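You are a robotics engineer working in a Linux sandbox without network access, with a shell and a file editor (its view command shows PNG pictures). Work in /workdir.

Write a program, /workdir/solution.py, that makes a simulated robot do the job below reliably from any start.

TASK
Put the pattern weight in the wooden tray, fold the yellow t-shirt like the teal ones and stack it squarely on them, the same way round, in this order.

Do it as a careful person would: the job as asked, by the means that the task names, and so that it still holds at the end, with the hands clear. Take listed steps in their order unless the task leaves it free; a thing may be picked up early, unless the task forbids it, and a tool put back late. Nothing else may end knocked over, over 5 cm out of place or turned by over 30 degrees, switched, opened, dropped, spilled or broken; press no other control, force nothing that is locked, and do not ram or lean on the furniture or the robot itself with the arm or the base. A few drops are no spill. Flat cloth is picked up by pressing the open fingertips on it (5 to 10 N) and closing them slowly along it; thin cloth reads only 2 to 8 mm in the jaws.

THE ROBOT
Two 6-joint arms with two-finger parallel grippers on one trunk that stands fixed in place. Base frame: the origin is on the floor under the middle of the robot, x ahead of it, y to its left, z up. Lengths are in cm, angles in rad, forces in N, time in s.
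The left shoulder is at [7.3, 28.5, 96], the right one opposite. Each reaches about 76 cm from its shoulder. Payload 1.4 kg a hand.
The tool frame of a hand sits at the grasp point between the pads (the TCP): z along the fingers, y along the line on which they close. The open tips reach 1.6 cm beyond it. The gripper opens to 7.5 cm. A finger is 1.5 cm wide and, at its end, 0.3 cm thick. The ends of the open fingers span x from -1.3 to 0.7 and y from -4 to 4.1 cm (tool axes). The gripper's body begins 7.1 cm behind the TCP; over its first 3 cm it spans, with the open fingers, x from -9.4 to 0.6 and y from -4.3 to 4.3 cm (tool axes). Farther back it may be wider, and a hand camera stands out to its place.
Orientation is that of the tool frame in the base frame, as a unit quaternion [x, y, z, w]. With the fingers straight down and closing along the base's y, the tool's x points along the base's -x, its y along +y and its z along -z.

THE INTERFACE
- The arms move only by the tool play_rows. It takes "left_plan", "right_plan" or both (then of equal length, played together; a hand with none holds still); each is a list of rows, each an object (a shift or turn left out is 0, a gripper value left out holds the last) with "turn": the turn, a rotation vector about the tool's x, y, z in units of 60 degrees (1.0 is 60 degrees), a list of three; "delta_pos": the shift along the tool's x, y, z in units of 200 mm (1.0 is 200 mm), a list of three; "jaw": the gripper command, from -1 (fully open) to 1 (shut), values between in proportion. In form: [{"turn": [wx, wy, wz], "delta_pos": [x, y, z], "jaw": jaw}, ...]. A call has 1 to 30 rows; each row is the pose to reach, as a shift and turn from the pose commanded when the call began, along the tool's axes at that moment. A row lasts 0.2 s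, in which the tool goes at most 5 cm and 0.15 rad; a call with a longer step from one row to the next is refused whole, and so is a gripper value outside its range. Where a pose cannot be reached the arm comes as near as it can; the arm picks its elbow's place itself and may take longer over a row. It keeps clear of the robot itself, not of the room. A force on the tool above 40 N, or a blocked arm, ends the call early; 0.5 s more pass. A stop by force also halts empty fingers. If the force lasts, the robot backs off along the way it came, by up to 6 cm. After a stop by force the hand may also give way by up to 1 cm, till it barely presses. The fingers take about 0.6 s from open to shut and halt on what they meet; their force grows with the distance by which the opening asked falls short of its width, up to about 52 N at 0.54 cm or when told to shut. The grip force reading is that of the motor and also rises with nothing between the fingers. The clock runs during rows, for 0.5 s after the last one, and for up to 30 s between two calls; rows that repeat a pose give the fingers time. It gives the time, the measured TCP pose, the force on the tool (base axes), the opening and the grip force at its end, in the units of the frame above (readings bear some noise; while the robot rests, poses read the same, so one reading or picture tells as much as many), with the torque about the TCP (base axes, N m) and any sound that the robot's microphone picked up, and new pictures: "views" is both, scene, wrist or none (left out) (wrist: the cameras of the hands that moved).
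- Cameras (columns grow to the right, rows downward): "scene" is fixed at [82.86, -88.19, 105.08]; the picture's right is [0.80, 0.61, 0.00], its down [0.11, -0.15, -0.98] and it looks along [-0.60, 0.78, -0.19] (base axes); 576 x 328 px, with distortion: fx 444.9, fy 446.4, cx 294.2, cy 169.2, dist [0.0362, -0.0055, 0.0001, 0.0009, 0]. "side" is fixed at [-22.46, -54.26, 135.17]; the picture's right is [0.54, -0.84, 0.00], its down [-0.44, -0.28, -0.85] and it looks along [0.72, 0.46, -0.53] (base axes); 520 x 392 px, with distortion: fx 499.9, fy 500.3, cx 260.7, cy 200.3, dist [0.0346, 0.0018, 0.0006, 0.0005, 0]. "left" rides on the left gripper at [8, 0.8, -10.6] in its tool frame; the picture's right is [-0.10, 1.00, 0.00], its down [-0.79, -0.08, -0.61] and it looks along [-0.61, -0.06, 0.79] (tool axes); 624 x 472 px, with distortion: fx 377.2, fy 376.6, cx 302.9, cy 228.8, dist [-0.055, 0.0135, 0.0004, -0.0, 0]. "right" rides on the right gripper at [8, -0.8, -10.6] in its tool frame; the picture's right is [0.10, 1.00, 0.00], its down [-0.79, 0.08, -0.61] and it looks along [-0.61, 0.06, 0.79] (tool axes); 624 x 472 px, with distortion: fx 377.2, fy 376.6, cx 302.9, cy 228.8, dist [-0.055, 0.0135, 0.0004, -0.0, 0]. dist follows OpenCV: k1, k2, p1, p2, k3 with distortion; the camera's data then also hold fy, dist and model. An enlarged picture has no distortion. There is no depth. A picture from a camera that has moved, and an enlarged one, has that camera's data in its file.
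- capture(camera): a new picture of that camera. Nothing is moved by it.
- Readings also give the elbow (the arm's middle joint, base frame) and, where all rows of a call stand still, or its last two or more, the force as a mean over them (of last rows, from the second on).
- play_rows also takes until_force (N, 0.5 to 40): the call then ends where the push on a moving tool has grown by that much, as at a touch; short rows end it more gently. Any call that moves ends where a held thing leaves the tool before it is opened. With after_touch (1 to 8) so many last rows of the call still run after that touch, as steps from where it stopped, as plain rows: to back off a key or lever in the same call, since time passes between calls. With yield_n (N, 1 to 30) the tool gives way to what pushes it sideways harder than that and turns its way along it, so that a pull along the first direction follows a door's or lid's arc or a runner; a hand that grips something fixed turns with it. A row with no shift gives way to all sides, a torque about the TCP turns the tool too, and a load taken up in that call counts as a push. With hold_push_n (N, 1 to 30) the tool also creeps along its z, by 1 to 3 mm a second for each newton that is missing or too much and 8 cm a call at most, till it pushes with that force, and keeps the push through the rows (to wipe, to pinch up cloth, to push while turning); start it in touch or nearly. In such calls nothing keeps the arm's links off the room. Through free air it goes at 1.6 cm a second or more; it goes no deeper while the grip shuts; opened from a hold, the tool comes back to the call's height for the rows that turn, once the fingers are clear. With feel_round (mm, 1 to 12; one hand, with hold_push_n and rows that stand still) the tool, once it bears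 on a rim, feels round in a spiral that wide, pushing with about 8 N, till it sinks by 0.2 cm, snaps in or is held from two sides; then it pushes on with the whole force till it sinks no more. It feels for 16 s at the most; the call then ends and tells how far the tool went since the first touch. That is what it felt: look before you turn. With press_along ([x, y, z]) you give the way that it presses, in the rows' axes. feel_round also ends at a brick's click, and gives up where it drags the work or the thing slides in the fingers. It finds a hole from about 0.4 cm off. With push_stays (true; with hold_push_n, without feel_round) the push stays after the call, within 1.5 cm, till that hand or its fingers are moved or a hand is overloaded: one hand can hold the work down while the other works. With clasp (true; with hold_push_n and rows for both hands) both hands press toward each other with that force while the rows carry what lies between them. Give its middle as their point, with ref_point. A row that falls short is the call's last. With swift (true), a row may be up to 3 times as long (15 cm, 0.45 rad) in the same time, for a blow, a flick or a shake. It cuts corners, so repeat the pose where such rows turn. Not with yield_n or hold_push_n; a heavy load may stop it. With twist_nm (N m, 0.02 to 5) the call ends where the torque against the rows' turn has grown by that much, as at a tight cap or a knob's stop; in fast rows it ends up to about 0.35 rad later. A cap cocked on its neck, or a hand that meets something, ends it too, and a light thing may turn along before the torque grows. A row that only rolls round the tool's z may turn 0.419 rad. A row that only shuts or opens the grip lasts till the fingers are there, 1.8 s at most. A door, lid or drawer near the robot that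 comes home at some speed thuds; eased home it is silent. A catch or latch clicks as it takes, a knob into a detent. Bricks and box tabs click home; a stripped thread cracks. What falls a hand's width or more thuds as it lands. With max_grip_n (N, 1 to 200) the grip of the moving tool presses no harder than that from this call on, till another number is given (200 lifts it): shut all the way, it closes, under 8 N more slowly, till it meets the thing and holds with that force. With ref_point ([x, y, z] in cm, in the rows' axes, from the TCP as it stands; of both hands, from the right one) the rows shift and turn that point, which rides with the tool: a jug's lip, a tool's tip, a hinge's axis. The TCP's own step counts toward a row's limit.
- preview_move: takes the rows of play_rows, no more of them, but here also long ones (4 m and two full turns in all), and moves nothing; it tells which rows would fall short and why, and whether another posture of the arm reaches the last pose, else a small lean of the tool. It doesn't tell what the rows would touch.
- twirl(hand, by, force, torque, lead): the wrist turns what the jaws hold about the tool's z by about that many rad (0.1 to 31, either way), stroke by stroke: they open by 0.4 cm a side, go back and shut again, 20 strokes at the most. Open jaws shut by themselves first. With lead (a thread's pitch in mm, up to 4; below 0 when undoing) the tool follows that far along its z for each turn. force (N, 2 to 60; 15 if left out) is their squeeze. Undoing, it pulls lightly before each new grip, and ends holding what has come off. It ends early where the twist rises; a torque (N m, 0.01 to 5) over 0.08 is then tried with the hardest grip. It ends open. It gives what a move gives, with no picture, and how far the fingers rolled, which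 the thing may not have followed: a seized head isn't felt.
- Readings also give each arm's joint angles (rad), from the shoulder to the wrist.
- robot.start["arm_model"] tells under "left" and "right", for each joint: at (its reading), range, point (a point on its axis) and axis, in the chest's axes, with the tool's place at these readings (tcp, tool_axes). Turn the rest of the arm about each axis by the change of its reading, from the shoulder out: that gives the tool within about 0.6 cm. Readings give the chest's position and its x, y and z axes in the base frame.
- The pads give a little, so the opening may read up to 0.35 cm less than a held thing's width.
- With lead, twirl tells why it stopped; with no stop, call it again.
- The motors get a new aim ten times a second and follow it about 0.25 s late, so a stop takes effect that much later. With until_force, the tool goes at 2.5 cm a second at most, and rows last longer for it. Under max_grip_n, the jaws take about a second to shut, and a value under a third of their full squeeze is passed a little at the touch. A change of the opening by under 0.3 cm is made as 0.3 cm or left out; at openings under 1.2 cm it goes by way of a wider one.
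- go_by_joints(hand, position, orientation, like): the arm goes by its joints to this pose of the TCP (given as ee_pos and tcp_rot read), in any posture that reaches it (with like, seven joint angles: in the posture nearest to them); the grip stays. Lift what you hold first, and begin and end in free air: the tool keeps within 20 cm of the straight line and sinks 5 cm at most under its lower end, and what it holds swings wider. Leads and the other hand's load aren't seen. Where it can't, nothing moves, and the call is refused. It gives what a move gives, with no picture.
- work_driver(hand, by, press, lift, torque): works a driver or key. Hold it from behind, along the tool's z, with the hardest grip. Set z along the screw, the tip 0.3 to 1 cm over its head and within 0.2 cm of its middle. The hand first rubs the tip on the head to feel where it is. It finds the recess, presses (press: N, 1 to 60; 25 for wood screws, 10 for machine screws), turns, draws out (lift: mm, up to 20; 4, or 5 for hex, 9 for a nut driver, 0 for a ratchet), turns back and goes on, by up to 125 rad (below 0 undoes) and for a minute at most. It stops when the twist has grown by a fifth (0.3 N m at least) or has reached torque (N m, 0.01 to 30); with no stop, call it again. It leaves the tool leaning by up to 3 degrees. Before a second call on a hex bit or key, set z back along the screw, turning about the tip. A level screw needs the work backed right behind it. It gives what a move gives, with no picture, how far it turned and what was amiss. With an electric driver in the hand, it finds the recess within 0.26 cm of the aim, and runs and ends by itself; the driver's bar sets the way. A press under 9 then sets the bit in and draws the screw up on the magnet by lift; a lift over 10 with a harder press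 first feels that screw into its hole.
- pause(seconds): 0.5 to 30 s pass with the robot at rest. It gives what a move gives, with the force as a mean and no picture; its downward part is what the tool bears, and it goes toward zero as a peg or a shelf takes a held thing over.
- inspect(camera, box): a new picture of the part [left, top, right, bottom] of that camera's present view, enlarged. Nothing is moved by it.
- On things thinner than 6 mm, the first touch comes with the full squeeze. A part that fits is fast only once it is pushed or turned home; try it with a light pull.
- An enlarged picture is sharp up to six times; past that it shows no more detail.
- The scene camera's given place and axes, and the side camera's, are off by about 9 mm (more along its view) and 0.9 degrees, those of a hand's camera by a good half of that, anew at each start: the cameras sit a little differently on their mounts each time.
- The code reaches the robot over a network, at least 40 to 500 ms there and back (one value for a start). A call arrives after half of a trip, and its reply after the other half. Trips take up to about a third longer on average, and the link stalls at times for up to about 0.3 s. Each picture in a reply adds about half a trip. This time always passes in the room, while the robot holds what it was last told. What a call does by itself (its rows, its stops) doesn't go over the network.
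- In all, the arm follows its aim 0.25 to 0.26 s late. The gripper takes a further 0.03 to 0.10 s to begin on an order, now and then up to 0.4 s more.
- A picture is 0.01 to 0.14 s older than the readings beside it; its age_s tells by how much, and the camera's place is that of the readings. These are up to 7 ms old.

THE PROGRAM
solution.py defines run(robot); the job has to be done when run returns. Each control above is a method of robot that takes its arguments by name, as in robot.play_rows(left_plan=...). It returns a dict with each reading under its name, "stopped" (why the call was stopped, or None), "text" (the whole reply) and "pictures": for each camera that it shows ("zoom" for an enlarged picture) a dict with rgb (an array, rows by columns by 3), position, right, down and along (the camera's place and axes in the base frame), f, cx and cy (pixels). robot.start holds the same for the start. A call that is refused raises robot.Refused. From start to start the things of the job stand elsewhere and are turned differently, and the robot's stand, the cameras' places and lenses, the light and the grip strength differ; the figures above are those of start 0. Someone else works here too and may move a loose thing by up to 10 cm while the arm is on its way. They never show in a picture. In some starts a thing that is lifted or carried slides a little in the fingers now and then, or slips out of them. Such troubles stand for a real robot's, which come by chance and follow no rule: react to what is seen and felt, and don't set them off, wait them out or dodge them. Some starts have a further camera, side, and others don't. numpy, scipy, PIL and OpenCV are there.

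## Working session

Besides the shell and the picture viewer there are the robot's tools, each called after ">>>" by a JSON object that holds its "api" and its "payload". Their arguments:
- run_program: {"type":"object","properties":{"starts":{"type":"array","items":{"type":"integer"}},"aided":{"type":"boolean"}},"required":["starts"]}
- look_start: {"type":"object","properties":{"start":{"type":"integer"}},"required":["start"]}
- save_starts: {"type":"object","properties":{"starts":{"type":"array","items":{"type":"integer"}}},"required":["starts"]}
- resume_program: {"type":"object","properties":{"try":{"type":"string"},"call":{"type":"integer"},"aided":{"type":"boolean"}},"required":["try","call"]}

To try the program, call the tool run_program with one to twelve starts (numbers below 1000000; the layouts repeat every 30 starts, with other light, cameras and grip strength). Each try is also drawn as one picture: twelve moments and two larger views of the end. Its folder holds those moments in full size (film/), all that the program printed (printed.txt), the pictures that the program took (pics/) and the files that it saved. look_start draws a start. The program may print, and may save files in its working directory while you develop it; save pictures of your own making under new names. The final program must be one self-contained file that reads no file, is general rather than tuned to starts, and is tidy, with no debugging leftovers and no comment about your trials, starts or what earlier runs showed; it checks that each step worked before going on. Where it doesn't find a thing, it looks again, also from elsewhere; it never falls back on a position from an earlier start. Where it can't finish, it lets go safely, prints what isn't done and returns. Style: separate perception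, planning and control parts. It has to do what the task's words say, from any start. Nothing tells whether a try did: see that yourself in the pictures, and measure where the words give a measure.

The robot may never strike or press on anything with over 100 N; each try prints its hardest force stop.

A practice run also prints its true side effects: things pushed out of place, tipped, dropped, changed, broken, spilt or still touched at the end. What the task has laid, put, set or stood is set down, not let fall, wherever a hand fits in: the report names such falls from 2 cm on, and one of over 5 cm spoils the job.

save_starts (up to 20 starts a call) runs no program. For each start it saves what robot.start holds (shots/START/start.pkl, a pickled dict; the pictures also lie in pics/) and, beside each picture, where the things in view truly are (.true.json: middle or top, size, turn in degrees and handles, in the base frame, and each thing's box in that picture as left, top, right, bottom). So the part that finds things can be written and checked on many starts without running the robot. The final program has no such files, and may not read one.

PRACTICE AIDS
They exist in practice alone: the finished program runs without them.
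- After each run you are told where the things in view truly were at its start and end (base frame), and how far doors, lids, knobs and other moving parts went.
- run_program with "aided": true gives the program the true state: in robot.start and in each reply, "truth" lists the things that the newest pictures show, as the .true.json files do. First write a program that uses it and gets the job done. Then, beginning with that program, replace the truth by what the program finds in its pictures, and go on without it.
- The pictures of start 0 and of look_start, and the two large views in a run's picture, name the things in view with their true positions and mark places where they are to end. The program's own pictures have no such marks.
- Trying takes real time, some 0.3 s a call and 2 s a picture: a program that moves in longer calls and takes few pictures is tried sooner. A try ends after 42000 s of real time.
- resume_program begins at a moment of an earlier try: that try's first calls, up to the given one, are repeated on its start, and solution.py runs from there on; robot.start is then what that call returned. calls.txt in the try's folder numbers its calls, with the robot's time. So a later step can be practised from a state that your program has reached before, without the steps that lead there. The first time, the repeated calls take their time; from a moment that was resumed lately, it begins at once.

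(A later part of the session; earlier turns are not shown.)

```bash
cd /workdir/dev; cat src/i_spread.py src/g_hands.py; cat fin.py; cat src/y7.py 2>/dev/null || cat y7.py; cat build.sh dry.sh
```

```text
class SpreadStep:
    """Lays the shirt out flat and face down with its collar toward the robot, hanging it by each end in turn."""
    OPENING, INSET, ROOM = 4.0, 1.3, 3.7
    HEM_DROP, SHOULDER_DROP, CLEARANCE = 37.3, 34.2, 4.0
    EDGE_MARGIN, HEAP_MARGIN = 3.0, 9.0
    HEAP_AREA, ROUGH_FIT, GOOD_FIT = 450.0, 42.0, 58.0
    ROUNDS = 25

    def __init__(self, bench):
        self.bench, self.arms, self.reach, self.hands = bench, bench.arms, bench.reach, ClothHands(bench.arms)
        self.site = choose_site(bench.table, bench.tray)
        self.middle, self.last_held, self.stalled = self.site.world((PATTERN.LENGTH / 2, 0)), None, 0
        self.area = Box(Frame(self.middle, self.site.angle), np.array([PATTERN.LENGTH + 10, 2 * PATTERN.HALF_WIDTH + 5]))

    def run(self):
        """Gives how the shirt lies once it is ready to be folded."""
        held, mishaps = None, 0
        for tried in range(self.ROUNDS):
            patch = self.bench.see_cloth(*((self.middle, 26, 5) if held else (self.bench.cloth.middle, 18, 3)))
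            lie = Lie.fitted(patch, self.site.angle + math.pi)
            if held == 'hem' and self.is_ready(lie, min(tried / 20, 1)):
                return lie
            self.stalled = 0 if lie.score > self.GOOD_FIT else self.stalled + 1
            try:
                held, mishaps = self.lay_again(lie, held, mishaps // 2), 0
            except Blocked:
                self.hands.put_down(self.middle)
                held, mishaps = None if mishaps else held, mishaps + 1
        raise Blocked('the yellow t-shirt would not lie flat')

    def is_ready(self, lie, patience):
        """Whether the shirt lies smooth and face down with both sleeves showing; more is let pass as patience runs out."""
        sleeves = min(lie.extent(side, 21, 29)[1] for side in (1, -1))
        askew = abs(wrap(lie.frame.angle - math.pi - self.site.angle))
        return (lie.score > 72 - 15 * patience and lie.cover() > 0.98 and lie.creases() < 0.01 + 0.1 * patience
                and sleeves > 15.5 - 4 * patience and askew < 0.2 and not lie.is_face_up())

    def choices(self, lie, held):
        """Ends to hang the shirt by, each with a place per hand, the most promising first."""
        ends, patch = ('hem', 'shoulders') if held == 'shoulders' else ('shoulders', 'hem'), lie.patch
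        corners = {'hem': [lie.hem_corner(side) for side in (-1, 1)], 'shoulders': [lie.shoulder(side) for side in (-1, 1)]}
        if lie.score > self.GOOD_FIT:
            order = -1 if lie.is_face_up() else 1
            yield from ((end, dict(zip(HANDS, corners[end][::order]))) for end in ends)
        if self.stalled >= 6 and self.stalled % 3 == 0 and patch.area > self.HEAP_AREA:
            sides = [end_corners(patch, self.site.angle + side * math.pi / 2) for side in (1, -1)]
            sides.sort(key=lambda pair: abs(length(pair[0] - pair[1]) - 2 * PATTERN.HALF_WIDTH))
            yield from (('hem', uncrossed(pair)) for pair in sides)
        if lie.score > (self.ROUGH_FIT if held == 'hem' else self.GOOD_FIT):
            yield from ((end, uncrossed(corners[end])) for end in ends)
        if held and patch.area > self.HEAP_AREA:
            yield ends[0], uncrossed(end_corners(patch, self.site.angle + (ends[0] == 'shoulders') * math.pi))
        if not held:
            yield 'shoulders', dict(zip(HANDS, far_corners(patch, None)))
        yield 'shoulders', uncrossed(far_corners(patch, self.last_held if held else None))

    def lay_again(self, lie, held, skipped):
        """Hang the shirt by an end and lay it, or heap it up where both hands reach it; gives the end that was held."""
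        for end, grips in itertools.islice(self.choices(lie, held), 2 * skipped, None):
            crossed = abs(pair_frame(grips).angle) > 1.7
            poses = self.poses_for({other_hand(hand): place for hand, place in grips.items()} if crossed else grips)
            if poses and crossed:
                poses = self.poses_for(self.hand_over(self.take(poses)))
                if not poses:
                    return None
            if poses:
                if end == 'hem':
                    self.push_out(self.take(poses))
                else:
                    self.drag_in(self.take(poses), lie.patch.area < self.HEAP_AREA)
                return end
        self.hands.gather(self.bench.grip_place(self.middle, 2.5, self.ROOM), 0.0, lie.patch.middle, self.middle)
        return None

    def poses_for(self, grips):
        """Poses that pinch the cloth near a place per hand, or None."""
        places = {hand: self.bench.grip_place(place, self.INSET, self.ROOM) for hand, place in grips.items()}
        angle = pair_frame(places).angle
        return pinch_poses(self.reach, places, angle + math.pi / 2, 1.2 if abs(angle) < 1 else 0.3)

    def take(self, poses):
        """Pinch the cloth and lift it a little."""
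        poses = self.hands.pinch(poses, self.OPENING, dict.fromkeys(HANDS, self.bench.cloth.middle), 10.0)
        span = Span(poses)
        span.width = max(span.width - 0.5, 18)
        self.hands.carry([shifted(poses, 5 * UP)], 25)
        return span

    def hand_over(self, span):
        """Turn two places that the arms would have to cross for until they lie one behind the other; gives them then."""
        table, trail = self.bench.table, -span.frame.local(self.bench.cloth.middle)[0]
        if abs(trail) > 10 and abs(span.frame.angle) > 0.7:
            place, way = np.array([44, np.clip(span.frame.origin[1], -12, 12)]), np.sign(trail * span.frame.angle)
        else:
            place = np.array([44, np.clip(self.middle[1] + 3, -6, 6)])
            way = 1 if table.local(place - (0, 28))[0] > 3 else -1
        turn = math.copysign(1.45, way * trail)
        spot = Frame(place + (max(15 - table.local(place)[0], 0), 0), turn)
        halfway = Frame(spot.origin + (3, -9 * way), (span.frame.angle + turn) / 2)
        path = (0, 14), (0.6, 8), (0.9, 2), (1, 0)
        self.hands.carry([span.loosely_at(between(halfway, spot, share), height) for share, height in path], 25, settle=1)
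        grips = {other_hand(hand): self.arms.tip(hand)[:2] for hand in HANDS}
        self.hands.release(HANDS, self.OPENING)
        self.bench.see_cloth(spot.origin, 18, 3)
        return grips

    def drag_in(self, span, from_heap):
        """Lay the shirt from far to near, its hem first; a heap may not unroll, so it stops well short of the table's edge."""
        drop, margin = self.SHOULDER_DROP, self.HEAP_MARGIN if from_heap else self.EDGE_MARGIN
        ends = [along for along in np.arange(PATTERN.LENGTH - drop - 3 * from_heap, 20, 0.5)
                if all(self.bench.table.local(pose.tip[:2])[0] > margin for pose in span.at(self.site, along, 0).values())]
        last = span.limit(self.reach, self.site, ends, 0, 0.45)
        first = span.limit(self.reach, self.site, np.arange(last + drop + 12, 20, -1.0), drop + self.CLEARANCE, 1.45)
        self.lay(span, first, last, drop)

    def push_out(self, span):
        """Lay the shirt from near to far, its collar first."""
        drop = self.HEM_DROP
        last = span.limit(self.reach, self.site, np.arange(drop, 20, -0.5), 0, 0.72)
        first = span.limit(self.reach, self.site, np.arange(21 - self.site.origin[0], 15, 1.0), drop + self.CLEARANCE, 1.0)
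        self.lay(span, first, last, drop)

    def lay(self, span, first, last, drop):
        site, top, way = self.site, drop + self.CLEARANCE, np.sign(last - first)
        start = Frame(site.world((first, 0)), site.angle)
        self.hands.carry([span.loosely_at(between(span.frame, start, 0.4), 0.6 * top), span.at(site, first, top)], 35, settle=1)
        self.hands.stretch(span, site, first, top)
        path = [(first + 0.5 * way, drop + 1), (first + 3 * way, drop - 3), (last - 2.5 * way, 1.5), (last, 0.0)]
        self.hands.carry([span.at(site, along, height) for along, height in path], 25, settle=1)
        self.last_held = Frame(site.world((last, 0)), site.angle)
        self.hands.release(HANDS, self.OPENING)


class ClothHands:
    """Pinches, stretches and releases cloth."""
    DEPTH, LEAST_FORCE, MOST_FORCE = 1.0, 4.5, 10.0
    LEAST_HELD, WELL_HELD, MOST_HELD = 0.06, 0.16, 2.5

    def __init__(self, arms):
        self.arms = arms

    def holding(self):
        return [hand for hand in HANDS if self.LEAST_HELD < self.arms.opening(hand) < self.MOST_HELD]

    def pinch(self, poses, opening, toward, rise=7.0, drawn=0.0):
        """Take the cloth at these poses, and give those in which it is held.

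        A hand that misses tries again, wider open and a little toward a place; drawn moves the hands that way as they shut.
        """
        arms, poses, empty = self.arms, dict(poses), list(poses)
        arms.rest([hand for hand in HANDS if hand not in poses])
        arms.go(shifted(poses, rise * UP), opening, settle=1)
        inward = {hand: np.append(unit(toward[hand] - pose.tip[:2]), 0) for hand, pose in poses.items()}
        depths = {hand: self.DEPTH * min(reach_distance(hand, pose.tip) / 34, 1) for hand, pose in poses.items()}
        shares = [0.2, 0.4, 0.6, 0.8, 1, 1, 1] if drawn else [0.5, 1, 1, 1]

        def at(height, pressing=0.0, shut=0.0):
            return {hand: pose.moved(shut * drawn * inward[hand] + (height - pressing * depths[hand]) * UP if hand in empty
                                     else drawn * inward[hand]) for hand, pose in poses.items()}

        for tried in range(5):
            descent = [at(height) for height in (0.75 * rise, 0.3 * rise + 1.6, 2.6, 1.6, 0.9, 0.4)]
            arms.follow(descent + [at(0.0, share) for share in (0.1, 0.55, 1, 1)], stiffness=Reach.LEVEL)
            arms.note_touch(empty)
            reached, depths = depths, {hand: depths[hand] + self.lacking_depth(hand, tried) for hand in empty}
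            if not all(arms.reach.settle(at(0.0, 1.25, shut), Reach.LEVEL) for shut in (0, 1)):
                depths = reached
            arms.follow([at(0.0, 1.2 - 0.2 * (i % 2), share) for i, share in enumerate(shares)],
                        [opening * (1 - share) for share in shares[:shares.index(1) + 1]], Reach.LEVEL, jaws=empty)
            empty = [hand for hand in empty if hand not in self.holding() or (tried < 2 and arms.opening(hand) < self.WELL_HELD)]
            if not empty:
                return at(0.0)
            opening += 0.5
            ascent = [at(height, 0.0, 1.0) for height in (0.0, 0.0, 0.0, 1.5, 0.5 * rise, rise)]
            arms.follow(ascent, [opening], Reach.LEVEL, jaws=empty)
            poses.update({hand: poses[hand].moved(0.5 * inward[hand]) for hand in empty})
        raise Blocked('a hand has not caught the cloth')

    def lacking_depth(self, hand, misses):
        """How much deeper a hand that bears on the cloth is to be sent, so that it presses neither too lightly nor too hard."""
        force, give = max(self.arms.bearing_force(hand), 1.0), max(-self.arms.lag(hand)[2], 0.5)
        return min(give * (np.clip(force, self.LEAST_FORCE + misses, self.MOST_FORCE) / force - 1), 0.6)

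    def carry(self, stations, speed, **options):
        self.arms.glide(stations, speed, **options)
        if set(stations[0]) - set(self.holding()):
            raise Blocked('the cloth has left a hand')

    def release(self, hands, opening, rise=10.0):
        self.arms.jaws(hands, opening)
        self.arms.shift(hands, rise * UP, 30)

    def stretch(self, span, frame, along, height):
        """Draw the hands apart until the cloth between them is taut, and keep that width."""
        for _ in range(8):
            measured = length(self.arms.tip('left') - self.arms.tip('right'))
            if span.width - measured > 1.2:
                break
            span.width += 3.5
            self.carry([span.at(frame, along, height)], 20)
        span.width = measured + 0.3

    def gather(self, place, base, middle, spot):
        """Lift the cloth with one hand, at a place that lies so high, and lower it onto a spot."""
        hand = nearest_hand(place)
        poses = shifted(single_pinch(self.arms.reach, place, outward(hand, place) + math.pi / 2), base * UP)
        poses = self.pinch(poses, 4.0, dict.fromkeys(poses, middle), 10.0)
        self.carry([shifted(poses, 12 * UP)], 20)
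        self.lower(*poses, spot, 30.0)
        self.release(list(poses), 4.0)

    def lower(self, hand, spot, height):
        self.arms.go({hand: Pose(at_height(spot, height), outward(hand, spot), 0.3)})
        self.arms.glide([{hand: Pose(at_height(spot, 5), outward(hand, spot))}])

    def put_down(self, spot):
        """After a mishap: lower what is still held, onto this spot if it hangs, and let go."""
        arms = self.arms
        hanging = [hand for hand in self.holding() if arms.tip(hand)[2] > TABLE_Z + 8]
        if hanging:
            hand = min(hanging, key=lambda hand: reach_distance(hand, spot))
            with contextlib.suppress(Blocked):
                arms.let_go([other_hand(hand)])
                arms.rest([other_hand(hand)])
                self.lower(hand, spot, min(arms.tip(hand)[2] - TABLE_Z, 30.0))
        arms.let_go()
# final stacks of a plain run: python3 fin.py RUN w cols [rank]
import sys,glob,json,math,numpy as np,cv2
np.set_printoptions(precision=1,suppress=True,sign=' ')
run,w,cols=sys.argv[1],int(sys.argv[2]),int(sys.argv[3]);rank=int(sys.argv[4]) if len(sys.argv)>4 else 0;T=[]
def rect(f,c,a,size,n,z=79.3):
    J=json.load(open(f[:-3]+'json'));im=cv2.imread(f);g=(np.arange(n)+.5)/n*size-size/2;X,Y=np.meshgrid(g,g,indexing='ij')
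    P=np.stack([c[0]+X*math.cos(a)-Y*math.sin(a),c[1]+X*math.sin(a)+Y*math.cos(a),0*X+z],-1)-J['position'];d=P@J['along'];d=np.where(d>1,d,np.nan)
    u,v=P@J['right']/d,P@J['down']/d;r=u*u+v*v;k=1+J['dist'][0]*r+J['dist'][1]*r*r
    o=cv2.remap(im,np.nan_to_num(J['f']*u*k+J['cx'],nan=-9).astype('f'),np.nan_to_num(J['fy']*v*k+J['cy'],nan=-9).astype('f'),cv2.INTER_CUBIC)
    p=np.array(J['position']);return o,np.hypot(*(p[:2]-c))/(p[2]-z)
def mask(o):
    h=cv2.cvtColor(cv2.GaussianBlur(o,(0,0),1),cv2.COLOR_BGR2HSV);m=((h[...,0]>14)&(h[...,0]<34)&(h[...,1]>125)&(h[...,2]>45)).astype(np.uint8);m=cv2.morphologyEx(m,cv2.MORPH_OPEN,np.ones((5,5)))
    n,lab,st,ce=cv2.connectedComponentsWithStats(m)
    return (lab==1+st[1:,4].argmax()) if n>1 else m>0
for l in open('truth_end.txt'):
    v=l.split()
    if v[0]!=run: continue
    s=v[1];v=np.array(v[2:],float);a=math.radians(v[6]+90);R=np.array([[math.cos(a),math.sin(a)],[-math.sin(a),math.cos(a)]]);C=[]
    for f in sorted(glob.glob(f'../runs/{run}_start{s}/pics/*.png'),key=lambda f:int(f.split('/')[-1].split('_')[0]))[-6:-3]:
        o,ob=rect(f,v[:2],a,40,200);m=mask(o)
        if m.sum()<4000: continue
        c=v[:2]+((np.argwhere(m).mean(0)+.5)/5-20)@R;o,ob=rect(f,c,a,29,w);m=mask(o);rim=(cv2.dilate(m.astype(np.uint8),np.ones((15,15)))>0)&~m;h=cv2.cvtColor(o,cv2.COLOR_BGR2HSV)
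        dark=((h[...,2]<75)&~((h[...,0]>70)&(h[...,0]<110)&(h[...,1]>60)))[rim].mean();P=(np.argwhere(m)+.5)*29/w-14.5
        best=min(((np.ptp(np.percentile(P@np.array([[math.cos(t),-math.sin(t)],[math.sin(t),math.cos(t)]]),[1,99],axis=0),axis=0)/0.98,t) for t in np.radians(np.arange(-15,16))),key=lambda b:b[0].prod())
        C.append((ob+3*dark,o,best,m.sum()*(29/w)**2,ob))
    C.sort(key=lambda c:c[0]);_,o,(size,t),area,ob=C[min(rank,len(C)-1)]
    print(s,'sizes',*[c[2][0] for c in C],'fill %.2f obl %.2f'%(area/size.prod(),ob),'| true centre',R@(v[:2]-v[4:6]),'neck',R@(v[2:4]-v[4:6]),'neck-centre',R@(v[2:4]-v[:2]))
    g=o.mean(2);o=np.clip(o+0.8*(g-cv2.GaussianBlur(g,(0,0),8))[...,None],0,255).astype(np.uint8);cv2.putText(o,s,(2,14),0,0.5,(0,0,255),1,cv2.LINE_AA);T.append(o)
T+=[T[0]*0]*(-len(T)%cols);cv2.imwrite('../tmp/m.png',np.vstack([np.hstack(T[i:i+cols]) for i in range(0,len(T),cols)]))
def fakery(b, robot):
    if b.weight is None: log('NO WEIGHT'); b.weight = np.array(DEV.truth['pattern weight']['centre'][:2])
    WeightStep(b).move_on(); b.weight = b.tray.frame.origin
    robot.weight = False; ClothHands.stretch = lambda *a: None; ClothHands.holding = lambda s: HANDS
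    b.site = choose_site(b.table, b.tray); b.keep_clear(True); F = Frame(b.site.world((38.5, 0)), b.site.angle + math.pi)
    S = SpreadStep(b); S.lay_again(Lie.fitted(b.see_cloth(b.cloth.middle, 18, 3), F.angle), None, 0); S.hands.gather(b.cloth.middle, 0, S.middle, S.middle); S.hands.put_down(S.middle)
    SpreadStep.run = lambda s: (robot.paint(F.world(PATTERN.outline)), Lie.fitted(b.see_cloth(b.site.world((19, 0)), 26, 5), F.angle))[1]
    _t, _r = FoldStep.tuck_in, FoldStep.roll_collar
    FoldStep.tuck_in = lambda s, l: (robot.paint(F.world([(0, 13), (14, 9), (36, 8.5), (38.5, 4), (38.5, -4), (36, -8.5), (0, -9)])), _t(s, l))[1]
    FoldStep.roll_collar = lambda s, l: (_r(s, l), robot.paint(F.world([(-0.8, 8.7), (18.8, 8.7), (18.8, -8.7), (-0.8, -8.7)])))
    def fp(s, g, *a): b.pile = Box(g, PILE_SIZE + 2); s.loaded and robot.paint(b.pile.corners())
    PileMover.look = fp; _d = StackStep.lay_on
    StackStep.lay_on = lambda s, p: (_d(s, p), robot.paint(b.pile.corners()))
def body(robot):
    if dry(robot):
        WeightStep.run = lambda s: fakery(s.bench, robot); WeightStep.is_done = lambda s: True; Packet.collar_flaw = lambda s: 0
    _run(robot)
def run(robot): devrun(robot, body)
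#!/bin/bash
cd /workdir/dev; if [ -z "$1" ]; then cat src/*.py > ../solution.py; else cat src/*.py harness.py "$@" > ../solution.py; fi; python3 -c "compile(open('/workdir/solution.py').read(),'s','exec')"
#!/bin/bash
cd /workdir/dev; for k in "$@"; do (timeout 280 python3 fake.py $k | tr '\n' ' '; echo; grep -E "BLOCK|Trace|Error" ../tmp/fake$k/log.txt | sort | uniq -c | cut -c1-150 | head -5) > ../tmp/dry$k.txt 2>&1 & done; wait; for k in "$@"; do cut -c1-400 ../tmp/dry$k.txt; done
```

```bash
cd /workdir/dev; cat src/d_map.py; cat ld.py; cat t40.py; cat st.py; ls /workdir/runs | awk -F_ '{print $1}' | sort | uniq -c | tail -15; df -h /workdir
```

```text
# ======================================================================================
# Perception: the table seen from above, and the things on it
# ======================================================================================

def log_tones(rgb):
    """Per pixel: redness, yellowness and brightness, as logarithms."""
    red, green, blue = np.moveaxis(np.log(rgb.astype(np.float32) + 8), -1, 0)
    return np.stack([red - green, green - blue, green], -1)


def table_tone(views, gripper):
    """The table's colour in one camera's views: the one that prevails straight ahead of the robot."""
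    ahead = np.array([at_height((x, y), 0.0) for x in range(33, 80) for y in range(32 - x, x - 32)])
    free, pixels = np.pad(~gripper[1:-1, 1:-1], 1), []
    for view in views:
        columns, rows = np.clip(view.project(ahead), 0, np.array(free.shape[::-1]) - 1).astype(int).T
        pixels += list(view.rgb[rows, columns][free[rows, columns]])
    tones = log_tones(np.array(pixels))
    alike = np.abs(tones - np.median(tones, axis=0))[:, :2].max(1) < 0.12
    unclipped = alike & (np.max(pixels, axis=1) < 250)
    return np.median(tones[unclipped if unclipped.sum() > 100 else alike], axis=0)


def is_yellow(tones):
    red, yellow = tones[..., 0], tones[..., 1]
    return (yellow > 0.3) & (yellow > 1.8 * red) & ((yellow > 0.42) | (red > 0.085))


def is_wood(tones):
    return (tones[..., 0] > 0.14) & (tones[..., 1] < 1.8 * tones[..., 0])


def is_teal(tones):
    return tones[..., 0] < -0.19


def is_bare(tones):
    return (np.abs(tones[..., 0]) < 0.09) & (tones[..., 1] < 0.35) & (tones[..., 2] > -1.0)


def disc(radius):
    size = 2 * int(round(radius)) + 1
    return cv2.getStructuringElement(cv2.MORPH_ELLIPSE, (size, size))


def opened(mask, radius):
    return cv2.morphologyEx(mask.astype(np.uint8), cv2.MORPH_OPEN, disc(radius)) > 0


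def closed(mask, radius):
    return cv2.morphologyEx(mask.astype(np.uint8), cv2.MORPH_CLOSE, disc(radius)) > 0


def grown(mask, radius):
    return cv2.dilate(mask.astype(np.uint8), disc(radius)) > 0


def blobs(mask):
    """The connected parts of a mask with their holes filled, the largest first."""
    labels, _ = ndimage.label(mask)
    sizes = np.bincount(labels.ravel())[1:]
    return [ndimage.binary_fill_holes(labels == k + 1) for k in np.argsort(-sizes)[:12]]


class Eyes:
    """Turns raw views into located ones, with colours relative to the table and the robot masked out."""

    def __init__(self, views):
        self.models, self.grippers, self.misfit = calibrate(views)
        for view in views:
            self.models[view.hand].locate(view)
        self.whites = {hand: table_tone([view for view in views if view.hand == hand], self.grippers[hand])
                       for hand in HANDS}
        self.mounts = {view.hand: self.models[view.hand].mount(view) for view in views}
        self.lenses = {view.hand: view.lens for view in views}

    def prepare(self, view):
        self.models[view.hand].locate(view)
        view.tones = log_tones(view.rgb) - self.whites[view.hand]
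        view.tones[view.rgb.min(2) > 215, :2] = 0
        hidden = grown(self.grippers[view.hand], 7).astype(np.uint8)
        other = other_hand(view.hand)
        for centre, radius in zip(arm_balls(other, view.other_q + self.models[other].offset), BALL_RADII):
            ahead = (centre - view.place) @ view.axes[:, 2]
            if ahead > radius:
                cv2.circle(hidden, view.project(centre).astype(int).tolist(), int(view.lens[0, 0] * (radius + 2) / ahead), 1, -1)
        view.free = hidden == 0
        return view


class TableMap:
    """Views laid onto a level plane and merged; rows run against local x, columns against local y."""

    def __init__(self, views, frame, size, scale, height):
        self.views, self.frame, self.scale, self.height = views, frame, scale, height
        self.shape = int(size[0] * scale), int(size[1] * scale)
        self.places = self.world(np.moveaxis(np.indices(self.shape), 0, -1))
        points = np.dstack([self.places, np.full(self.shape, TABLE_Z + height)])
        self.layers, self.weights = map(np.array, zip(*(self.lay(view, points) for view in views)))
        self.seen = self.weights.sum(0) > 0
        self.tones = np.dstack([weighted_median(self.layers[..., k], self.weights) for k in range(3)])
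        self.tones[~self.seen] = (0, 0, -3)

    @staticmethod
    def lay(view, points):
        pixels = view.project(points).astype(np.float32)
        distance = np.linalg.norm(points - view.place, axis=-1)
        steep = (view.place[2] - points[..., 2]) / distance
        free = cv2.remap(view.free.astype(np.uint8), pixels, None, cv2.INTER_NEAREST)
        weight = free * np.clip(steep - 0.45, 0, 1) ** 2 * 50 / distance
        return cv2.remap(view.tones, pixels, None, cv2.INTER_LINEAR), weight.astype(np.float32)

    def world(self, cells):
        return self.frame.world((np.array(self.shape) / 2 - cells) / self.scale)

    def cells(self, places):
        return np.array(self.shape) / 2 - self.frame.local(places) * self.scale

    def sample(self, image, places):
        cells = np.moveaxis(self.cells(places), -1, 0)
        return ndimage.map_coordinates(image.astype(np.float32), cells, order=1, mode='nearest')

    def area(self, mask):
        return mask.sum() / self.scale ** 2

    def depth(self, mask):
        """The distance from the mask's outline, positive inside it."""
        inside, outside = (cv2.distanceTransform(m.astype(np.uint8), cv2.DIST_L2, 0) for m in (mask, ~mask))
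        return np.where(mask, inside - 0.5, 0.5 - outside) / self.scale

    def outline(self, mask):
        contours, _ = cv2.findContours(mask.astype(np.uint8), cv2.RETR_EXTERNAL, cv2.CHAIN_APPROX_NONE)
        return self.world(max(contours, key=len)[:, 0, ::-1])

    def covered(self, frame, size):
        """The cells within a rectangle."""
        return (np.abs(frame.local(self.places)) <= np.array(size) / 2).all(-1)


def weighted_median(values, weights):
    order = np.argsort(values, axis=0)
    share = np.cumsum(np.take_along_axis(weights, order, 0), axis=0)
    middle = np.argmax(share >= share[-1] / 2, axis=0)[None]
    return np.take_along_axis(values, np.take_along_axis(order, middle, 0), 0)[0]


@dataclass
class Box:
    """A rectangle on the table: its middle and direction, and its length and width."""
    frame: Frame
    size: np.ndarray

    def corners(self):
        return self.frame.world(np.array([[1, 1], [1, -1], [-1, -1], [-1, 1]]) * self.size / 2)

    def distance(self, places):
        beyond = np.abs(self.frame.local(places)) - self.size / 2
        return np.linalg.norm(np.maximum(beyond, 0), axis=-1) + np.minimum(beyond.max(-1), 0)


class Patch:
    """An area of any shape on a map."""

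    def __init__(self, chart, mask):
        self.chart, self.mask = chart, mask
        self.depth, self.outline = chart.depth(mask), chart.outline(mask)
        self.middle, self.area = chart.places[mask].mean(0), chart.area(mask)

    def distance(self, places):
        return -self.chart.sample(self.depth, places)

    def rim(self, spacing):
        """Evenly spaced points of the smoothed outline, and its outward normals there."""
        line = ndimage.gaussian_filter1d(self.outline, 0.25 * self.chart.scale, axis=0, mode='wrap')
        run = np.concatenate([[0], np.cumsum(np.linalg.norm(np.diff(line, axis=0), axis=1))])
        points = np.column_stack([np.interp(np.arange(0, run[-1], spacing), run, line[:, i]) for i in (0, 1)])
        normals = (np.roll(points, -1, 0) - np.roll(points, 1, 0))[:, ::-1] * (1, -1)
        normals /= np.linalg.norm(normals, axis=1, keepdims=True) + 1e-9
        return points, normals * np.sign((normals * (points - self.middle)).sum())

    def exit(self, start, direction, reach=16.0):
        """The last place within the patch on a line from the start; the start itself if there is none."""
        places = start + np.arange(0, reach, 0.1)[:, None] * direction
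        inside = np.flatnonzero(self.distance(places) < 0)
        return places[inside[-1]] if len(inside) else np.array(start)

    def inner_point(self, wanted, depth, allowed=True):
        """The allowed place nearest to the wanted one that lies at least so deep within the patch."""
        depths = np.where(allowed, self.depth, -1)
        places = self.chart.places[depths >= min(depth, depths.max())]
        return places[np.linalg.norm(places - wanted, axis=1).argmin()]


def fit_box(outline):
    """The rectangle whose sides best follow an outline; its length is the longer side."""
    middle, size, angle = cv2.minAreaRect(outline.astype(np.float32))

    def box_of(v):
        return Box(Frame(v[:2], v[2]), v[3:])

    fits = [optimize.least_squares(lambda v: box_of(v).distance(outline), [*middle, math.radians(angle) + turn, *size],
                                   loss='cauchy', f_scale=0.3) for turn in (0.0, 0.4, -0.4)]
    box = box_of(min(fits, key=lambda fit: fit.cost).x)
    if box.size[1] > box.size[0]:
        box = Box(Frame(box.frame.origin, box.frame.angle + math.pi / 2), box.size[::-1])
    return box


def find_table(chart, anchor):
    """The table's top as a frame on its front edge that points away from the robot."""
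    bare = opened(is_bare(chart.tones), 2 * chart.scale)
    top = max(blobs(bare)[:3], key=lambda blob: chart.sample(chart.depth(blob), anchor[None])[0])
    floor = grown(opened(is_wood(chart.tones) & ~top, 1.5 * chart.scale), 2 * chart.scale)
    edge = chart.outline(top)
    edge = edge[(chart.sample(floor, edge) > 0.5) & (np.linalg.norm(edge, axis=1) < 75)]
    angles = np.radians(np.arange(-70, 70, 0.5))
    votes = [np.histogram(edge @ heading(angle), bins=np.arange(6, 60, 0.5))[0] for angle in angles]
    i, j = np.unravel_index(ndimage.gaussian_filter(np.array(votes, float), 1).argmax(), np.shape(votes))
    return Frame(heading(angles[i]) * (6.25 + 0.5 * j), angles[i])


TRAY_SIZE, TRAY_FLOOR, TRAY_RIM = np.array([19.0, 12.0]), 0.5, 2.2


def find_tray(chart, table):
    """The dark reddish rectangle of the tray's size with bare table around it, or None."""
    wood = is_wood(chart.tones) & (chart.tones[..., 2] < -0.4) & (table.local(chart.places)[..., 0] > 1)
    found = []
    for blob in blobs(opened(wood, 0.8 * chart.scale)):
        around = grown(blob, 3 * chart.scale) & ~grown(blob, chart.scale)
        if 100 < chart.area(blob) < 320 and is_bare(chart.tones)[around].mean() > 0.4:
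            hull = cv2.convexHull(np.argwhere(blob)[:, ::-1].astype(np.int32))
            box = fit_box(chart.outline(cv2.fillConvexPoly(np.zeros(chart.shape, np.uint8), hull, 1)))
            red, yellow, _ = np.median(chart.tones[blob], axis=0)
            if 8 < box.size[1] < 15 and 11 < box.size[0] < 22:
                found.append((0.01 * np.abs(box.size - TRAY_SIZE).sum() + yellow - 2 * red, box))
    return min(found, key=lambda option: option[0])[1] if found else None


WEIGHT_RADIUS, WEIGHT_HEIGHT = 2.4, 3.6


def find_weight(chart, expected=None):
    """The middle of the round brass thing of the weight's size, or None; in doubt, the one near the expected place."""
    red, yellow = chart.tones[..., 0], chart.tones[..., 1]
    brass = closed(is_yellow(chart.tones), 0.4 * chart.scale).astype(np.float32)
    reach = int(4 * chart.scale)
    radius = np.linalg.norm(np.indices((2 * reach + 1,) * 2) - reach, axis=0) / chart.scale

    def ring(image, inner, outer):
        band = ((radius >= inner) & (radius < outer)).astype(np.float32)
        return cv2.filter2D(image, -1, band / band.sum())

    rim = ring(brass, WEIGHT_RADIUS - 0.6, WEIGHT_RADIUS)
    score = rim + 0.5 * ring(brass, 0, WEIGHT_RADIUS - 0.6) - ring(brass, WEIGHT_RADIUS + 0.1, WEIGHT_RADIUS + 0.9)
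    score[(ring(red + 0.5 * yellow, 0, 2.0) < 0.4) | (rim < 0.6)] = 0
    if expected is not None:
        score += 0.3 * (score > 0.95) * (np.linalg.norm(chart.places - expected, axis=-1) < 5)
    while score.max() > 0.95:
        place = chart.world(np.array(np.unravel_index(score.argmax(), score.shape)))
        if gloss(chart.views, place) > 0.29:
            return place
        score[np.linalg.norm(chart.places - place, axis=-1) < 2 * WEIGHT_RADIUS] = 0
    return None


def gloss(views, place):
    """How steeply the brightness changes around this place: much on turned brass, little on matt things."""
    chart = TableMap(views, Frame(place, 0.0), (5, 5), 8, 1.0)
    inner = np.linalg.norm(chart.places - place, axis=-1) < 1.7
    slopes = [chart.scale * np.hypot(*np.gradient(layer[..., 2]))[inner].mean()
              for layer, weight in zip(chart.layers, chart.weights) if weight[inner].min() > 0]
    return np.median(slopes) if slopes else 0.0


PILE_SIZE, PILE_HEIGHT = np.array([19.2, 17.3]), 4.0


def square_up(outline, angle):
    """The rectangle round an outline whose length lies about in this direction."""
    box = fit_box(outline)
    frame = Frame(box.frame.origin, angle + wrap(box.frame.angle - angle, math.pi / 2))
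    low, high = np.percentile(frame.local(outline), [2, 98], axis=0)
    return Box(Frame(frame.world((low + high) / 2), frame.angle), high - low)


def find_teal(chart, loaded=False):
    """The mask of the teal shirts, with the yellow one if it lies on them, or None."""
    found = blobs(opened(is_teal(chart.tones) | (is_yellow(chart.tones) & loaded), 0.6 * chart.scale))
    return found[0] if found and chart.area(found[0]) > 200 else None


def find_cloth(chart, weight):
    """The mask of the yellow shirt, or None; the brass weight is left out if its place is known."""
    yellow = is_yellow(chart.tones)
    if weight is not None:
        yellow &= np.linalg.norm(chart.places - weight, axis=-1) > WEIGHT_RADIUS + 0.7
    found = blobs(opened(closed(yellow, 0.3 * chart.scale), 0.4 * chart.scale))
    return found[0] if found and chart.area(found[0]) > 120 else None
from lib import *
import glob
def rgb_of(t):
    g=t[...,2];return np.clip(np.exp(np.stack([g-t[...,1],g,g+t[...,0]],-1))*190-8,0,255).astype(np.uint8)
def poly(im,ch,P,col,closed=True,k=1): cv2.polylines(im,[np.round(ch.cells(P)[:,::-1]*k).astype(np.int32)],closed,col,1,cv2.LINE_AA)
def unslim(s,whites=None):
    v=View.__new__(View);v.__dict__.update(s);v.rgb=cv2.imdecode(s['jpg'],1)
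    if s['free'] is not None: v.free=np.unpackbits(s['free'])[:v.rgb.shape[0]*v.rgb.shape[1]].reshape(v.rgb.shape[:2])>0
    if whites: v.tones=relative_tones(v.rgb,whites[v.hand]) if 'relative_tones' in globals() else (log_tones(v.rgb)-whites[v.hand])*np.where((v.rgb.min(2)>215)[...,None],np.float32([0,0,1]),np.float32(1))
    return v
def load_chart(f,scale=None,size=None,frame=None,height=None):
    d=pickle.load(open(f,'rb'));V=[unslim(s,d['whites']) for s in d['views']]
    size=size or np.array(d['shape'])/d['scale']
    return TableMap(V,frame or Frame(*d['frame']),size,scale or d['scale'],d['height'] if height is None else height),d['truth']
from ld import *
import re
def shade(ch,places):
    S,W=[],[]
    for layer,weight in zip(ch.layers,ch.weights):
        f,c=(ndimage.gaussian_filter(layer[...,2],w*ch.scale) for w in (0.25,0.9))
        S.append(np.abs(ch.sample(f-c,places)));W.append(ch.sample(weight*ndimage.minimum_filter(weight>0,4*ch.scale),places))
    return weighted_median(np.array(S),np.array(W))
for run in sys.argv[1:]:
  for d in sorted(glob.glob(f'../runs/{run}_start*')):
    for f in sorted(glob.glob(d+'/ch*flaw.pkl')):
        ch,T=load_chart(f);a=0
        for l in open(d+'/log.txt'):
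            if l.startswith('PILE'): a=math.radians(float(l.split(']')[1].split()[0]))
            if l.startswith('CHART') and f.split('/')[-1][:-4] in l: break
        if 'yellow t-shirt' not in T: continue
        y=T['yellow t-shirt'];t=T['folded teal t-shirt'];F=Frame(np.array(t['centre'][:2]),math.radians(t['yaw']+90))
        P=Packet(Patch(ch,find_cloth(ch,None)),a);b=P.box
        g=np.array(list(itertools.product(np.arange(-7,1,0.25),np.arange(-6,6.1,0.25))));s=shade(ch,b.frame.world(g))
        nk=find_neckline(ch.views,Frame(b.frame.world((b.size[0]/2-0.3,0)),b.frame.angle),ch.height+0.5,0.5)
        C=F.local(np.array(y['corners'])[:,:2])
        print(d[8:],f[-13:-9],'top %.1f'%(y['top_z']-78),'open',y['lies_open'],'neck',F.local(y['neck'][:2]).round(1),'z%.1f'%(y['neck'][2]-78),'x',C[:,0].min().round(1),C[:,0].max().round(1),'y',C[:,1].min().round(1),C[:,1].max().round(1),'| size',b.size.round(1),'j%.1f'%(P.flaws()[3]*2.2),'cr %.2f'%(s>0.05).mean(),'n%.3f'%nk[0],(b.frame.local(nk[1].origin)-(b.size[0]/2,0)).round(1))
# colour sheet of stack looks: python3 st.py RUN w cols [all]
from ld import *
T=[];w,cols=int(sys.argv[2]),int(sys.argv[3])
for d in sorted(glob.glob(f'../runs/{sys.argv[1]}_start*'),key=lambda d:int(d.split('start')[1])):
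    F=sorted(glob.glob(d+'/ch*flaw.pkl'))
    for f in (F if len(sys.argv)>4 else F[-1:]):
        ch,_=load_chart(f);call=pickle.load(open(f,'rb'))['call'];a=0
        for l in open(d+'/log.txt'):
            if l.startswith('PILE'): a=math.radians(float(l.split(']')[1].split()[0]))
            if l.startswith('CHART') and f.split('/')[-1][:-4] in l: break
        hi=TableMap(ch.views,Frame(ch.frame.origin,a),(29,29),w/29,ch.height);k=int(np.argmax([(x[w//6:-w//6,w//6:-w//6]>0).mean()+x.mean()/10/max(y.mean() for y in hi.weights) for x in hi.weights]))
        im=np.ascontiguousarray(rgb_of(hi.layers[k])[::-1,::-1]);g=im.mean(2);im=np.clip(im+1.2*(g-cv2.GaussianBlur(g,(0,0),8))[...,None],0,255).astype(np.uint8)
        cv2.putText(im,d.split('start')[1]+':'+f.split('/')[-1][2:4],(2,12),0,0.45,(0,0,255),1,cv2.LINE_AA);T.append(cv2.resize(im,(w,w)))
T+=[T[0]*0]*(-len(T)%cols);cv2.imwrite('../tmp/m.png',np.vstack([np.hstack(T[i:i+cols]) for i in range(0,len(T),cols)]))
      1 032
      1 033
      1 034
     12 035
     12 036
     12 037
      1 038
     12 039
     12 043
     12 044
     12 045
     12 046
      1 047
     12 048
     12 049
Filesystem      Size  Used Avail Use% Mounted on
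/dev/vda        252G   15G   67G  18% /
```

```bash
cd /workdir/dev; python3 fin.py 049 300 4; for r in 044 045 046 048; do ls ../runs/${r}_start*/ch*flaw.pkl | wc -l; done; cat harness.py | head -120
```

```text
302 sizes [ 18.5  18.8] [ 17.9  18.5] [ 18.2  19. ] fill 0.97 obl 0.25 | true centre [-0.8  0.4] neck [ 8.   0.3] neck-centre [ 8.9 -0.1]
303 sizes [ 18.6  17.7] [ 18.8  17.5] [ 18.7  17.2] fill 0.95 obl 0.15 | true centre [-2.  -0.9] neck [ 7.6 -1.5] neck-centre [ 9.6 -0.7]
304 sizes [ 18.8  19.2] [ 18.2  18.9] [ 18.7  19.4] fill 0.96 obl 0.46 | true centre [ nan  nan] neck [ nan  nan] neck-centre [ 8.3 -0.3]
305 sizes [ 17.9  18.1] [ 17.7  17.9] [ 18.3  18.8] fill 0.97 obl 0.02 | true centre [-0.8  0.8] neck [ 8.   0.7] neck-centre [ 8.8 -0.1]
306 sizes [ 18.9  19.3] [ 18.9  19.1] [ 18.4  18.9] fill 0.90 obl 0.23 | true centre [-2.   0.5] neck [ 6.3  0.9] neck-centre [ 8.3  0.4]
307 sizes [ 18.5  17.3] [ 19.   17.6] [ 18.2  16.9] fill 0.97 obl 0.04 | true centre [-1.4  0.6] neck [ 8.8  0.1] neck-centre [10.2 -0.5]
308 sizes [ 17.8  17.8] [ 17.6  17.2] [ 18.   17.3] fill 0.96 obl 0.25 | true centre [ nan  nan] neck [ nan  nan] neck-centre [ 9.3  0.3]
309 sizes [ 17.6  17.2] [ 17.2  16.8] [ 17.2  16.7] fill 0.96 obl 0.07 | true centre [-0.9  0.9] neck [ 8.2 -0.2] neck-centre [ 9.2 -1. ]
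310 sizes [ 18.7  16.3] [ 18.6  16.1] [ 18.7  16.4] fill 0.97 obl 0.04 | true centre [-0.7 -0.2] neck [ 9.1  0.9] neck-centre [ 9.8  1.1]
311 sizes [ 18.5  18.9] [ 18.6  18. ] [ 18.1  18.9] fill 0.95 obl 0.19 | true centre [-0.4  0.1] neck [ 8. -1.] neck-centre [ 8.4 -1.1]
312 sizes [ 18.2  17.9] [ 18.7  17.9] [ 18.   17.8] fill 0.99 obl 0.19 | true centre [-1.   0.1] neck [ 8.8  0.2] neck-centre [ 9.7  0.1]
313 sizes [ 19.7  17.1] [ 19.4  17.2] [ 19.5  17.3] fill 0.94 obl 0.08 | true centre [-0.5 -0.2] neck [ 9.5  0.2] neck-centre [ 10.    0.3]
19
16
23
25


# ---- development harness (not part of the final program) ----
import pickle, time, traceback, json, os
np.set_printoptions(precision=1, suppress=True, linewidth=200)
LAYOUT={(52.6, -12.9): 0, (48.0, -8.1): 1, (53.7, -11.4): 2, (51.2, -7.0): 3, (35.7, 31.7): 4, (57.3, -4.3): 5, (55.1, 7.0): 6, (35.6, -0.3): 7, (41.2, -18.2): 8, (35.4, -7.8): 9, (40.2, -7.5): 10, (46.4, -7.7): 11, (52.1, -7.2): 12, (56.8, -6.1): 13, (49.8, -4.9): 14, (41.9, -11.3): 15, (46.1, -3.0): 16, (47.7, -18.1): 17, (53.0, -20.6): 18, (45.9, -5.0): 19, (39.4, -9.4): 20, (48.7, 0.9): 21, (49.3, -9.4): 22, (35.7, 27.2): 23, (43.2, -4.5): 24, (53.9, -4.4): 25, (51.4, -0.3): 26, (59.3, 6.5): 27, (56.9, -11.8): 28, (60.3, -8.5): 29}
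class DEV:
    f = None; t0 = time.time(); n = 0; truth = {}; nchart = 0; bench = None; tag = ''; cap = 2300
def log(*a):
    if DEV.f is None: DEV.f = open('log.txt', 'w')
    print(*a, file=DEV.f, flush=True)
def note_truth(r):
    for t in r.get('truth') or []:
        if 'centre' in t: DEV.truth[t['name'] + ('0' if 'teal' in t['name'] and t['centre'][2] < 76 else '')] = t
def rgb_of(t):
    g = t[..., 2]; return np.clip(np.exp(np.stack([g - t[..., 1], g, g + t[..., 0]], -1)) * 190 - 8, 0, 255).astype(np.uint8)
def caller():
    st = [f.name for f in traceback.extract_stack()]
    skip = {'caller', 'call', 'send', 'play', 'run', 'take', '<module>', '_run_code', '_run_module_as_main', 'main', '_take', '<lambda>', 'devrun'}
    return '/'.join([s for s in st if s not in skip][-3:])
_take = Arms.take
def take(self, r):
    if r['time_s'] > DEV.cap: raise TimeoutError('cap')
    ts = self.reply['time_s']; _take(self, r); DEV.n += 1; note_truth(r); s = ''
    for h in HANDS:
        if h in getattr(DEV, 'moved', HANDS):
            p, R = self.reach.models[h].tool(self.aim[h], 0); p = p + TIP_Z * R[:, 2]
            s += f" |{h[0]} {self.tip(h) - (0, 0, 74)} e{self.tip(h) - p} F{np.round(r[h + '_ft_force']).astype(int)} w{r[h + '_gripper_width']:.2f}"
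    if len(getattr(DEV, 'moved', HANDS)) == 2: s += ' g%.0f' % arm_gap(self.q)
    extra = [l for l in r['text'].split('\n') if any(w in l for w in ('out of reach', 'leant', 'sound', 'heard'))]
    log(f"{DEV.n} t{r['time_s']:.0f} +{r['time_s'] - ts:.1f} R{time.time() - DEV.t0:.0f} {caller()}{s}", r['stopped'] or '', *extra)
Arms.take = take
_send = Arms.send
def send(self, rows, options):
    DEV.moved = list(rows[0][0]); _send(self, rows, options)
Arms.send = send
def slim(v):
    return dict(hand=v.hand, q=v.q, way=v.way, other_q=v.other_q, jpg=cv2.imencode('.png', v.rgb)[1], lens=v.lens, dist=v.dist, mount=v.mount, place=v.place, axes=v.axes, free=np.packbits(v.free) if v.free is not None else None)
def dump_chart(ch, tag):
    DEV.nchart += 1; name = f'ch{DEV.nchart:02d}_{tag}'
    cv2.imwrite(name + '.png', rgb_of(ch.tones))
    pickle.dump(dict(views=[slim(v) for v in ch.views], frame=(ch.frame.origin, ch.frame.angle), shape=ch.shape, scale=ch.scale, height=ch.height, truth=dict(DEV.truth), call=DEV.n, whites=DEV.bench.eyes.whites), open(name + '.pkl', 'wb'))
    log('CHART', name, 'call', DEV.n)
_settle = Bench.settle_in
def settle_in(self, views):
    DEV.bench = self
    pickle.dump([slim(v) for v in views], open('survey.pkl', 'wb'))
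    r = _settle(self, views)
    if r: log("MISSING", r); return r
    cv2.imwrite('survey.png', rgb_of(self.cloth.chart.tones))
    log('misfit', self.eyes.misfit, 'friction', [np.degrees(f).round(2).tolist() for f in self.arms.friction.values()], 'options', len(self.viewpoints.options))
    log('weight', self.weight, DEV.truth.get('pattern weight', {}).get('centre'), 'tray', self.tray, 'table', self.table)
Bench.settle_in = settle_in
def devrun(robot, body):
    note_truth(robot.start)
    y = DEV.truth.get('yellow t-shirt'); DEV.layout = y and LAYOUT.get(tuple(y['centre'][:2]))
    try: body(robot)
    except Exception:
        log(traceback.format_exc()); print(traceback.format_exc()[-200:])
    print('real %.0f' % (time.time() - DEV.t0))
def dry(robot): return type(robot).__name__ == 'Fake'
def shirt_truth():
    t = DEV.truth.get('yellow t-shirt'); return t and (t['lies_open'], round(t['top_z'] - 74, 1))
def restore(robot):
    import base64, zlib
    S = pickle.loads(zlib.decompress(base64.b64decode(STATE))); b = DEV.bench = Bench(robot); e = b.eyes = Eyes.__new__(Eyes); e.__dict__.update(S['eyes'])
    e.models = {h: ArmModel(h) for h in HANDS}
    for h, f in zip(HANDS, S['friction']): e.models[h].__dict__.update(S['models'][h]); b.arms.friction[h] = f
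    b.reach = b.arms.reach = Reach(e.models); b.table = Frame(*S['table']); b.tray, b.pile = (Box(Frame(*S[k][:2]), S[k][2]) for k in ('tray', 'pile'))
    b.weight = b.tray.frame.origin; b.viewpoints = Viewpoints(e, b.has_room)
    for h in HANDS:
        b.arms.restart(h); b.arms.anchor(h)
    return b
def snap(tag, centre=(46, -2), half=26, cam='scene'):
    robot = DEV.bench.arms.robot
    if dry(robot): return
    if not hasattr(DEV, 'cam'): DEV.cam = robot.capture(camera=cam)['pictures'][cam]; DEV.ns = 0
    c = DEV.cam; d = at_height(centre, 4) - c['position']; z = d @ c['along']; u, v = c['cx'] + c['f'] * (d @ c['right']) / z, c['cy'] + c['f'] * (d @ c['down']) / z; r = c['f'] * half / z
    H, W = c['rgb'].shape[:2]
    rep = robot.inspect(camera=cam, box=[int(max(u - r, 0)), int(max(v - 0.55 * r, 0)), int(min(u + r, W - 1)), int(min(v + 0.55 * r, H - 1))])
    DEV.ns += 1; cv2.imwrite(f'sn{DEV.ns:02d}_{tag}.png', rep['pictures']['zoom']['rgb'][..., ::-1])
def face_truth():
    t = DEV.truth.get('yellow t-shirt'); return t and 'own_corners' in t and round(cv2.contourArea(np.array(t['own_corners'], np.float32)[:, :2].copy(), True))
def teal():
    return ' '.join('%s(%.1f %.1f %.0f)' % (k[-1], *t['centre'][:2], t['yaw'] + 90) for k, t in sorted(DEV.truth.items()) if 'teal' in k)
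def show(p): return {h[0]: (q.tip[:2], np.degrees(q.angles()).round().astype(int)) for h, q in p.items()}
_see = Bench.see_cloth
def see_cloth(self, *a, **k):
    c = _see(self, *a, **k); dump_chart(c.chart, traceback.extract_stack()[-2].name[:5]); log('LOOK', shirt_truth(), face_truth(), 'area', round(c.area)); return c
Bench.see_cloth = see_cloth
_pinch = ClothHands.pinch
def pinch(self, poses, *a, **k):
    log('PINCH', show(poses)); json.dump([p.tip[:2].tolist() for p in poses.values()], open(f'mk{DEV.nchart:02d}_{DEV.n}.json', 'w')); return _pinch(self, poses, *a, **k)
ClothHands.pinch = pinch
_binit = Blocked.__init__
def binit(self, *a): log('BLOCKED', *a, caller()); _binit(self, *a)
Blocked.__init__ = binit
_plan = Pusher.plan
def plan(self, start, miss, *a):
    p = _plan(self, start, miss, *a); log('PLAN', start.origin, round(math.degrees(start.angle)), 'miss %.1f' % miss(state_of(start)), [(s.hand[0] + 'DRAW' * int(s.on_top), float(s.quarter), float(s.offset), float(s.distance)) for s in p[:1]], len(p)); return p
Pusher.plan = plan
_ready = SpreadStep.is_ready
def is_ready(self, lie, pat):
    r = _ready(self, lie, pat); log('LIE', r, lie.frame.origin, round(math.degrees(lie.frame.angle)), round(lie.score), round(lie.cover(), 2), 'cr %.3f nk %.3f' % (lie.creases(), lie.neckline()), [lie.extent(s, 21, 29) for s in (1, -1)]); return r
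SpreadStep.is_ready = is_ready
def profile(lie):
    L = lie.frame.local(lie.patch.outline); out = []
    for x in (2, 6, 12, 18, 22, 26, 30, 33, 35):
        m = np.abs(L[:, 0] - x) < 0.4; out.append('%d:%.1f/%.1f' % (x, -L[m, 1].min(), L[m, 1].max()) if m.any() else '')
    log('PROFILE', L[:, 0].min().round(1), L[:, 0].max().round(1), *out)
_roll = FoldStep.roll_collar
def roll_collar(self, strip): profile(strip); return _roll(self, strip)
FoldStep.roll_collar = roll_collar
_draw = StackStep.lay_on
def draw_on(self, packet): log('PACKET', DEV.n, packet.frame.origin, round(math.degrees(packet.frame.angle)), packet.size, 'PILE', self.bench.pile.frame.origin, round(math.degrees(self.bench.pile.frame.angle)), self.bench.pile.size, teal()); return _draw(self, packet)
StackStep.lay_on = draw_on
def yellow():
    t = DEV.truth.get('yellow t-shirt'); return t and 'Y(%.1f %.1f %.1f) %s' % (*t['centre'], t.get('size'))
_fp = PileMover.look
def look(self, *a):
```

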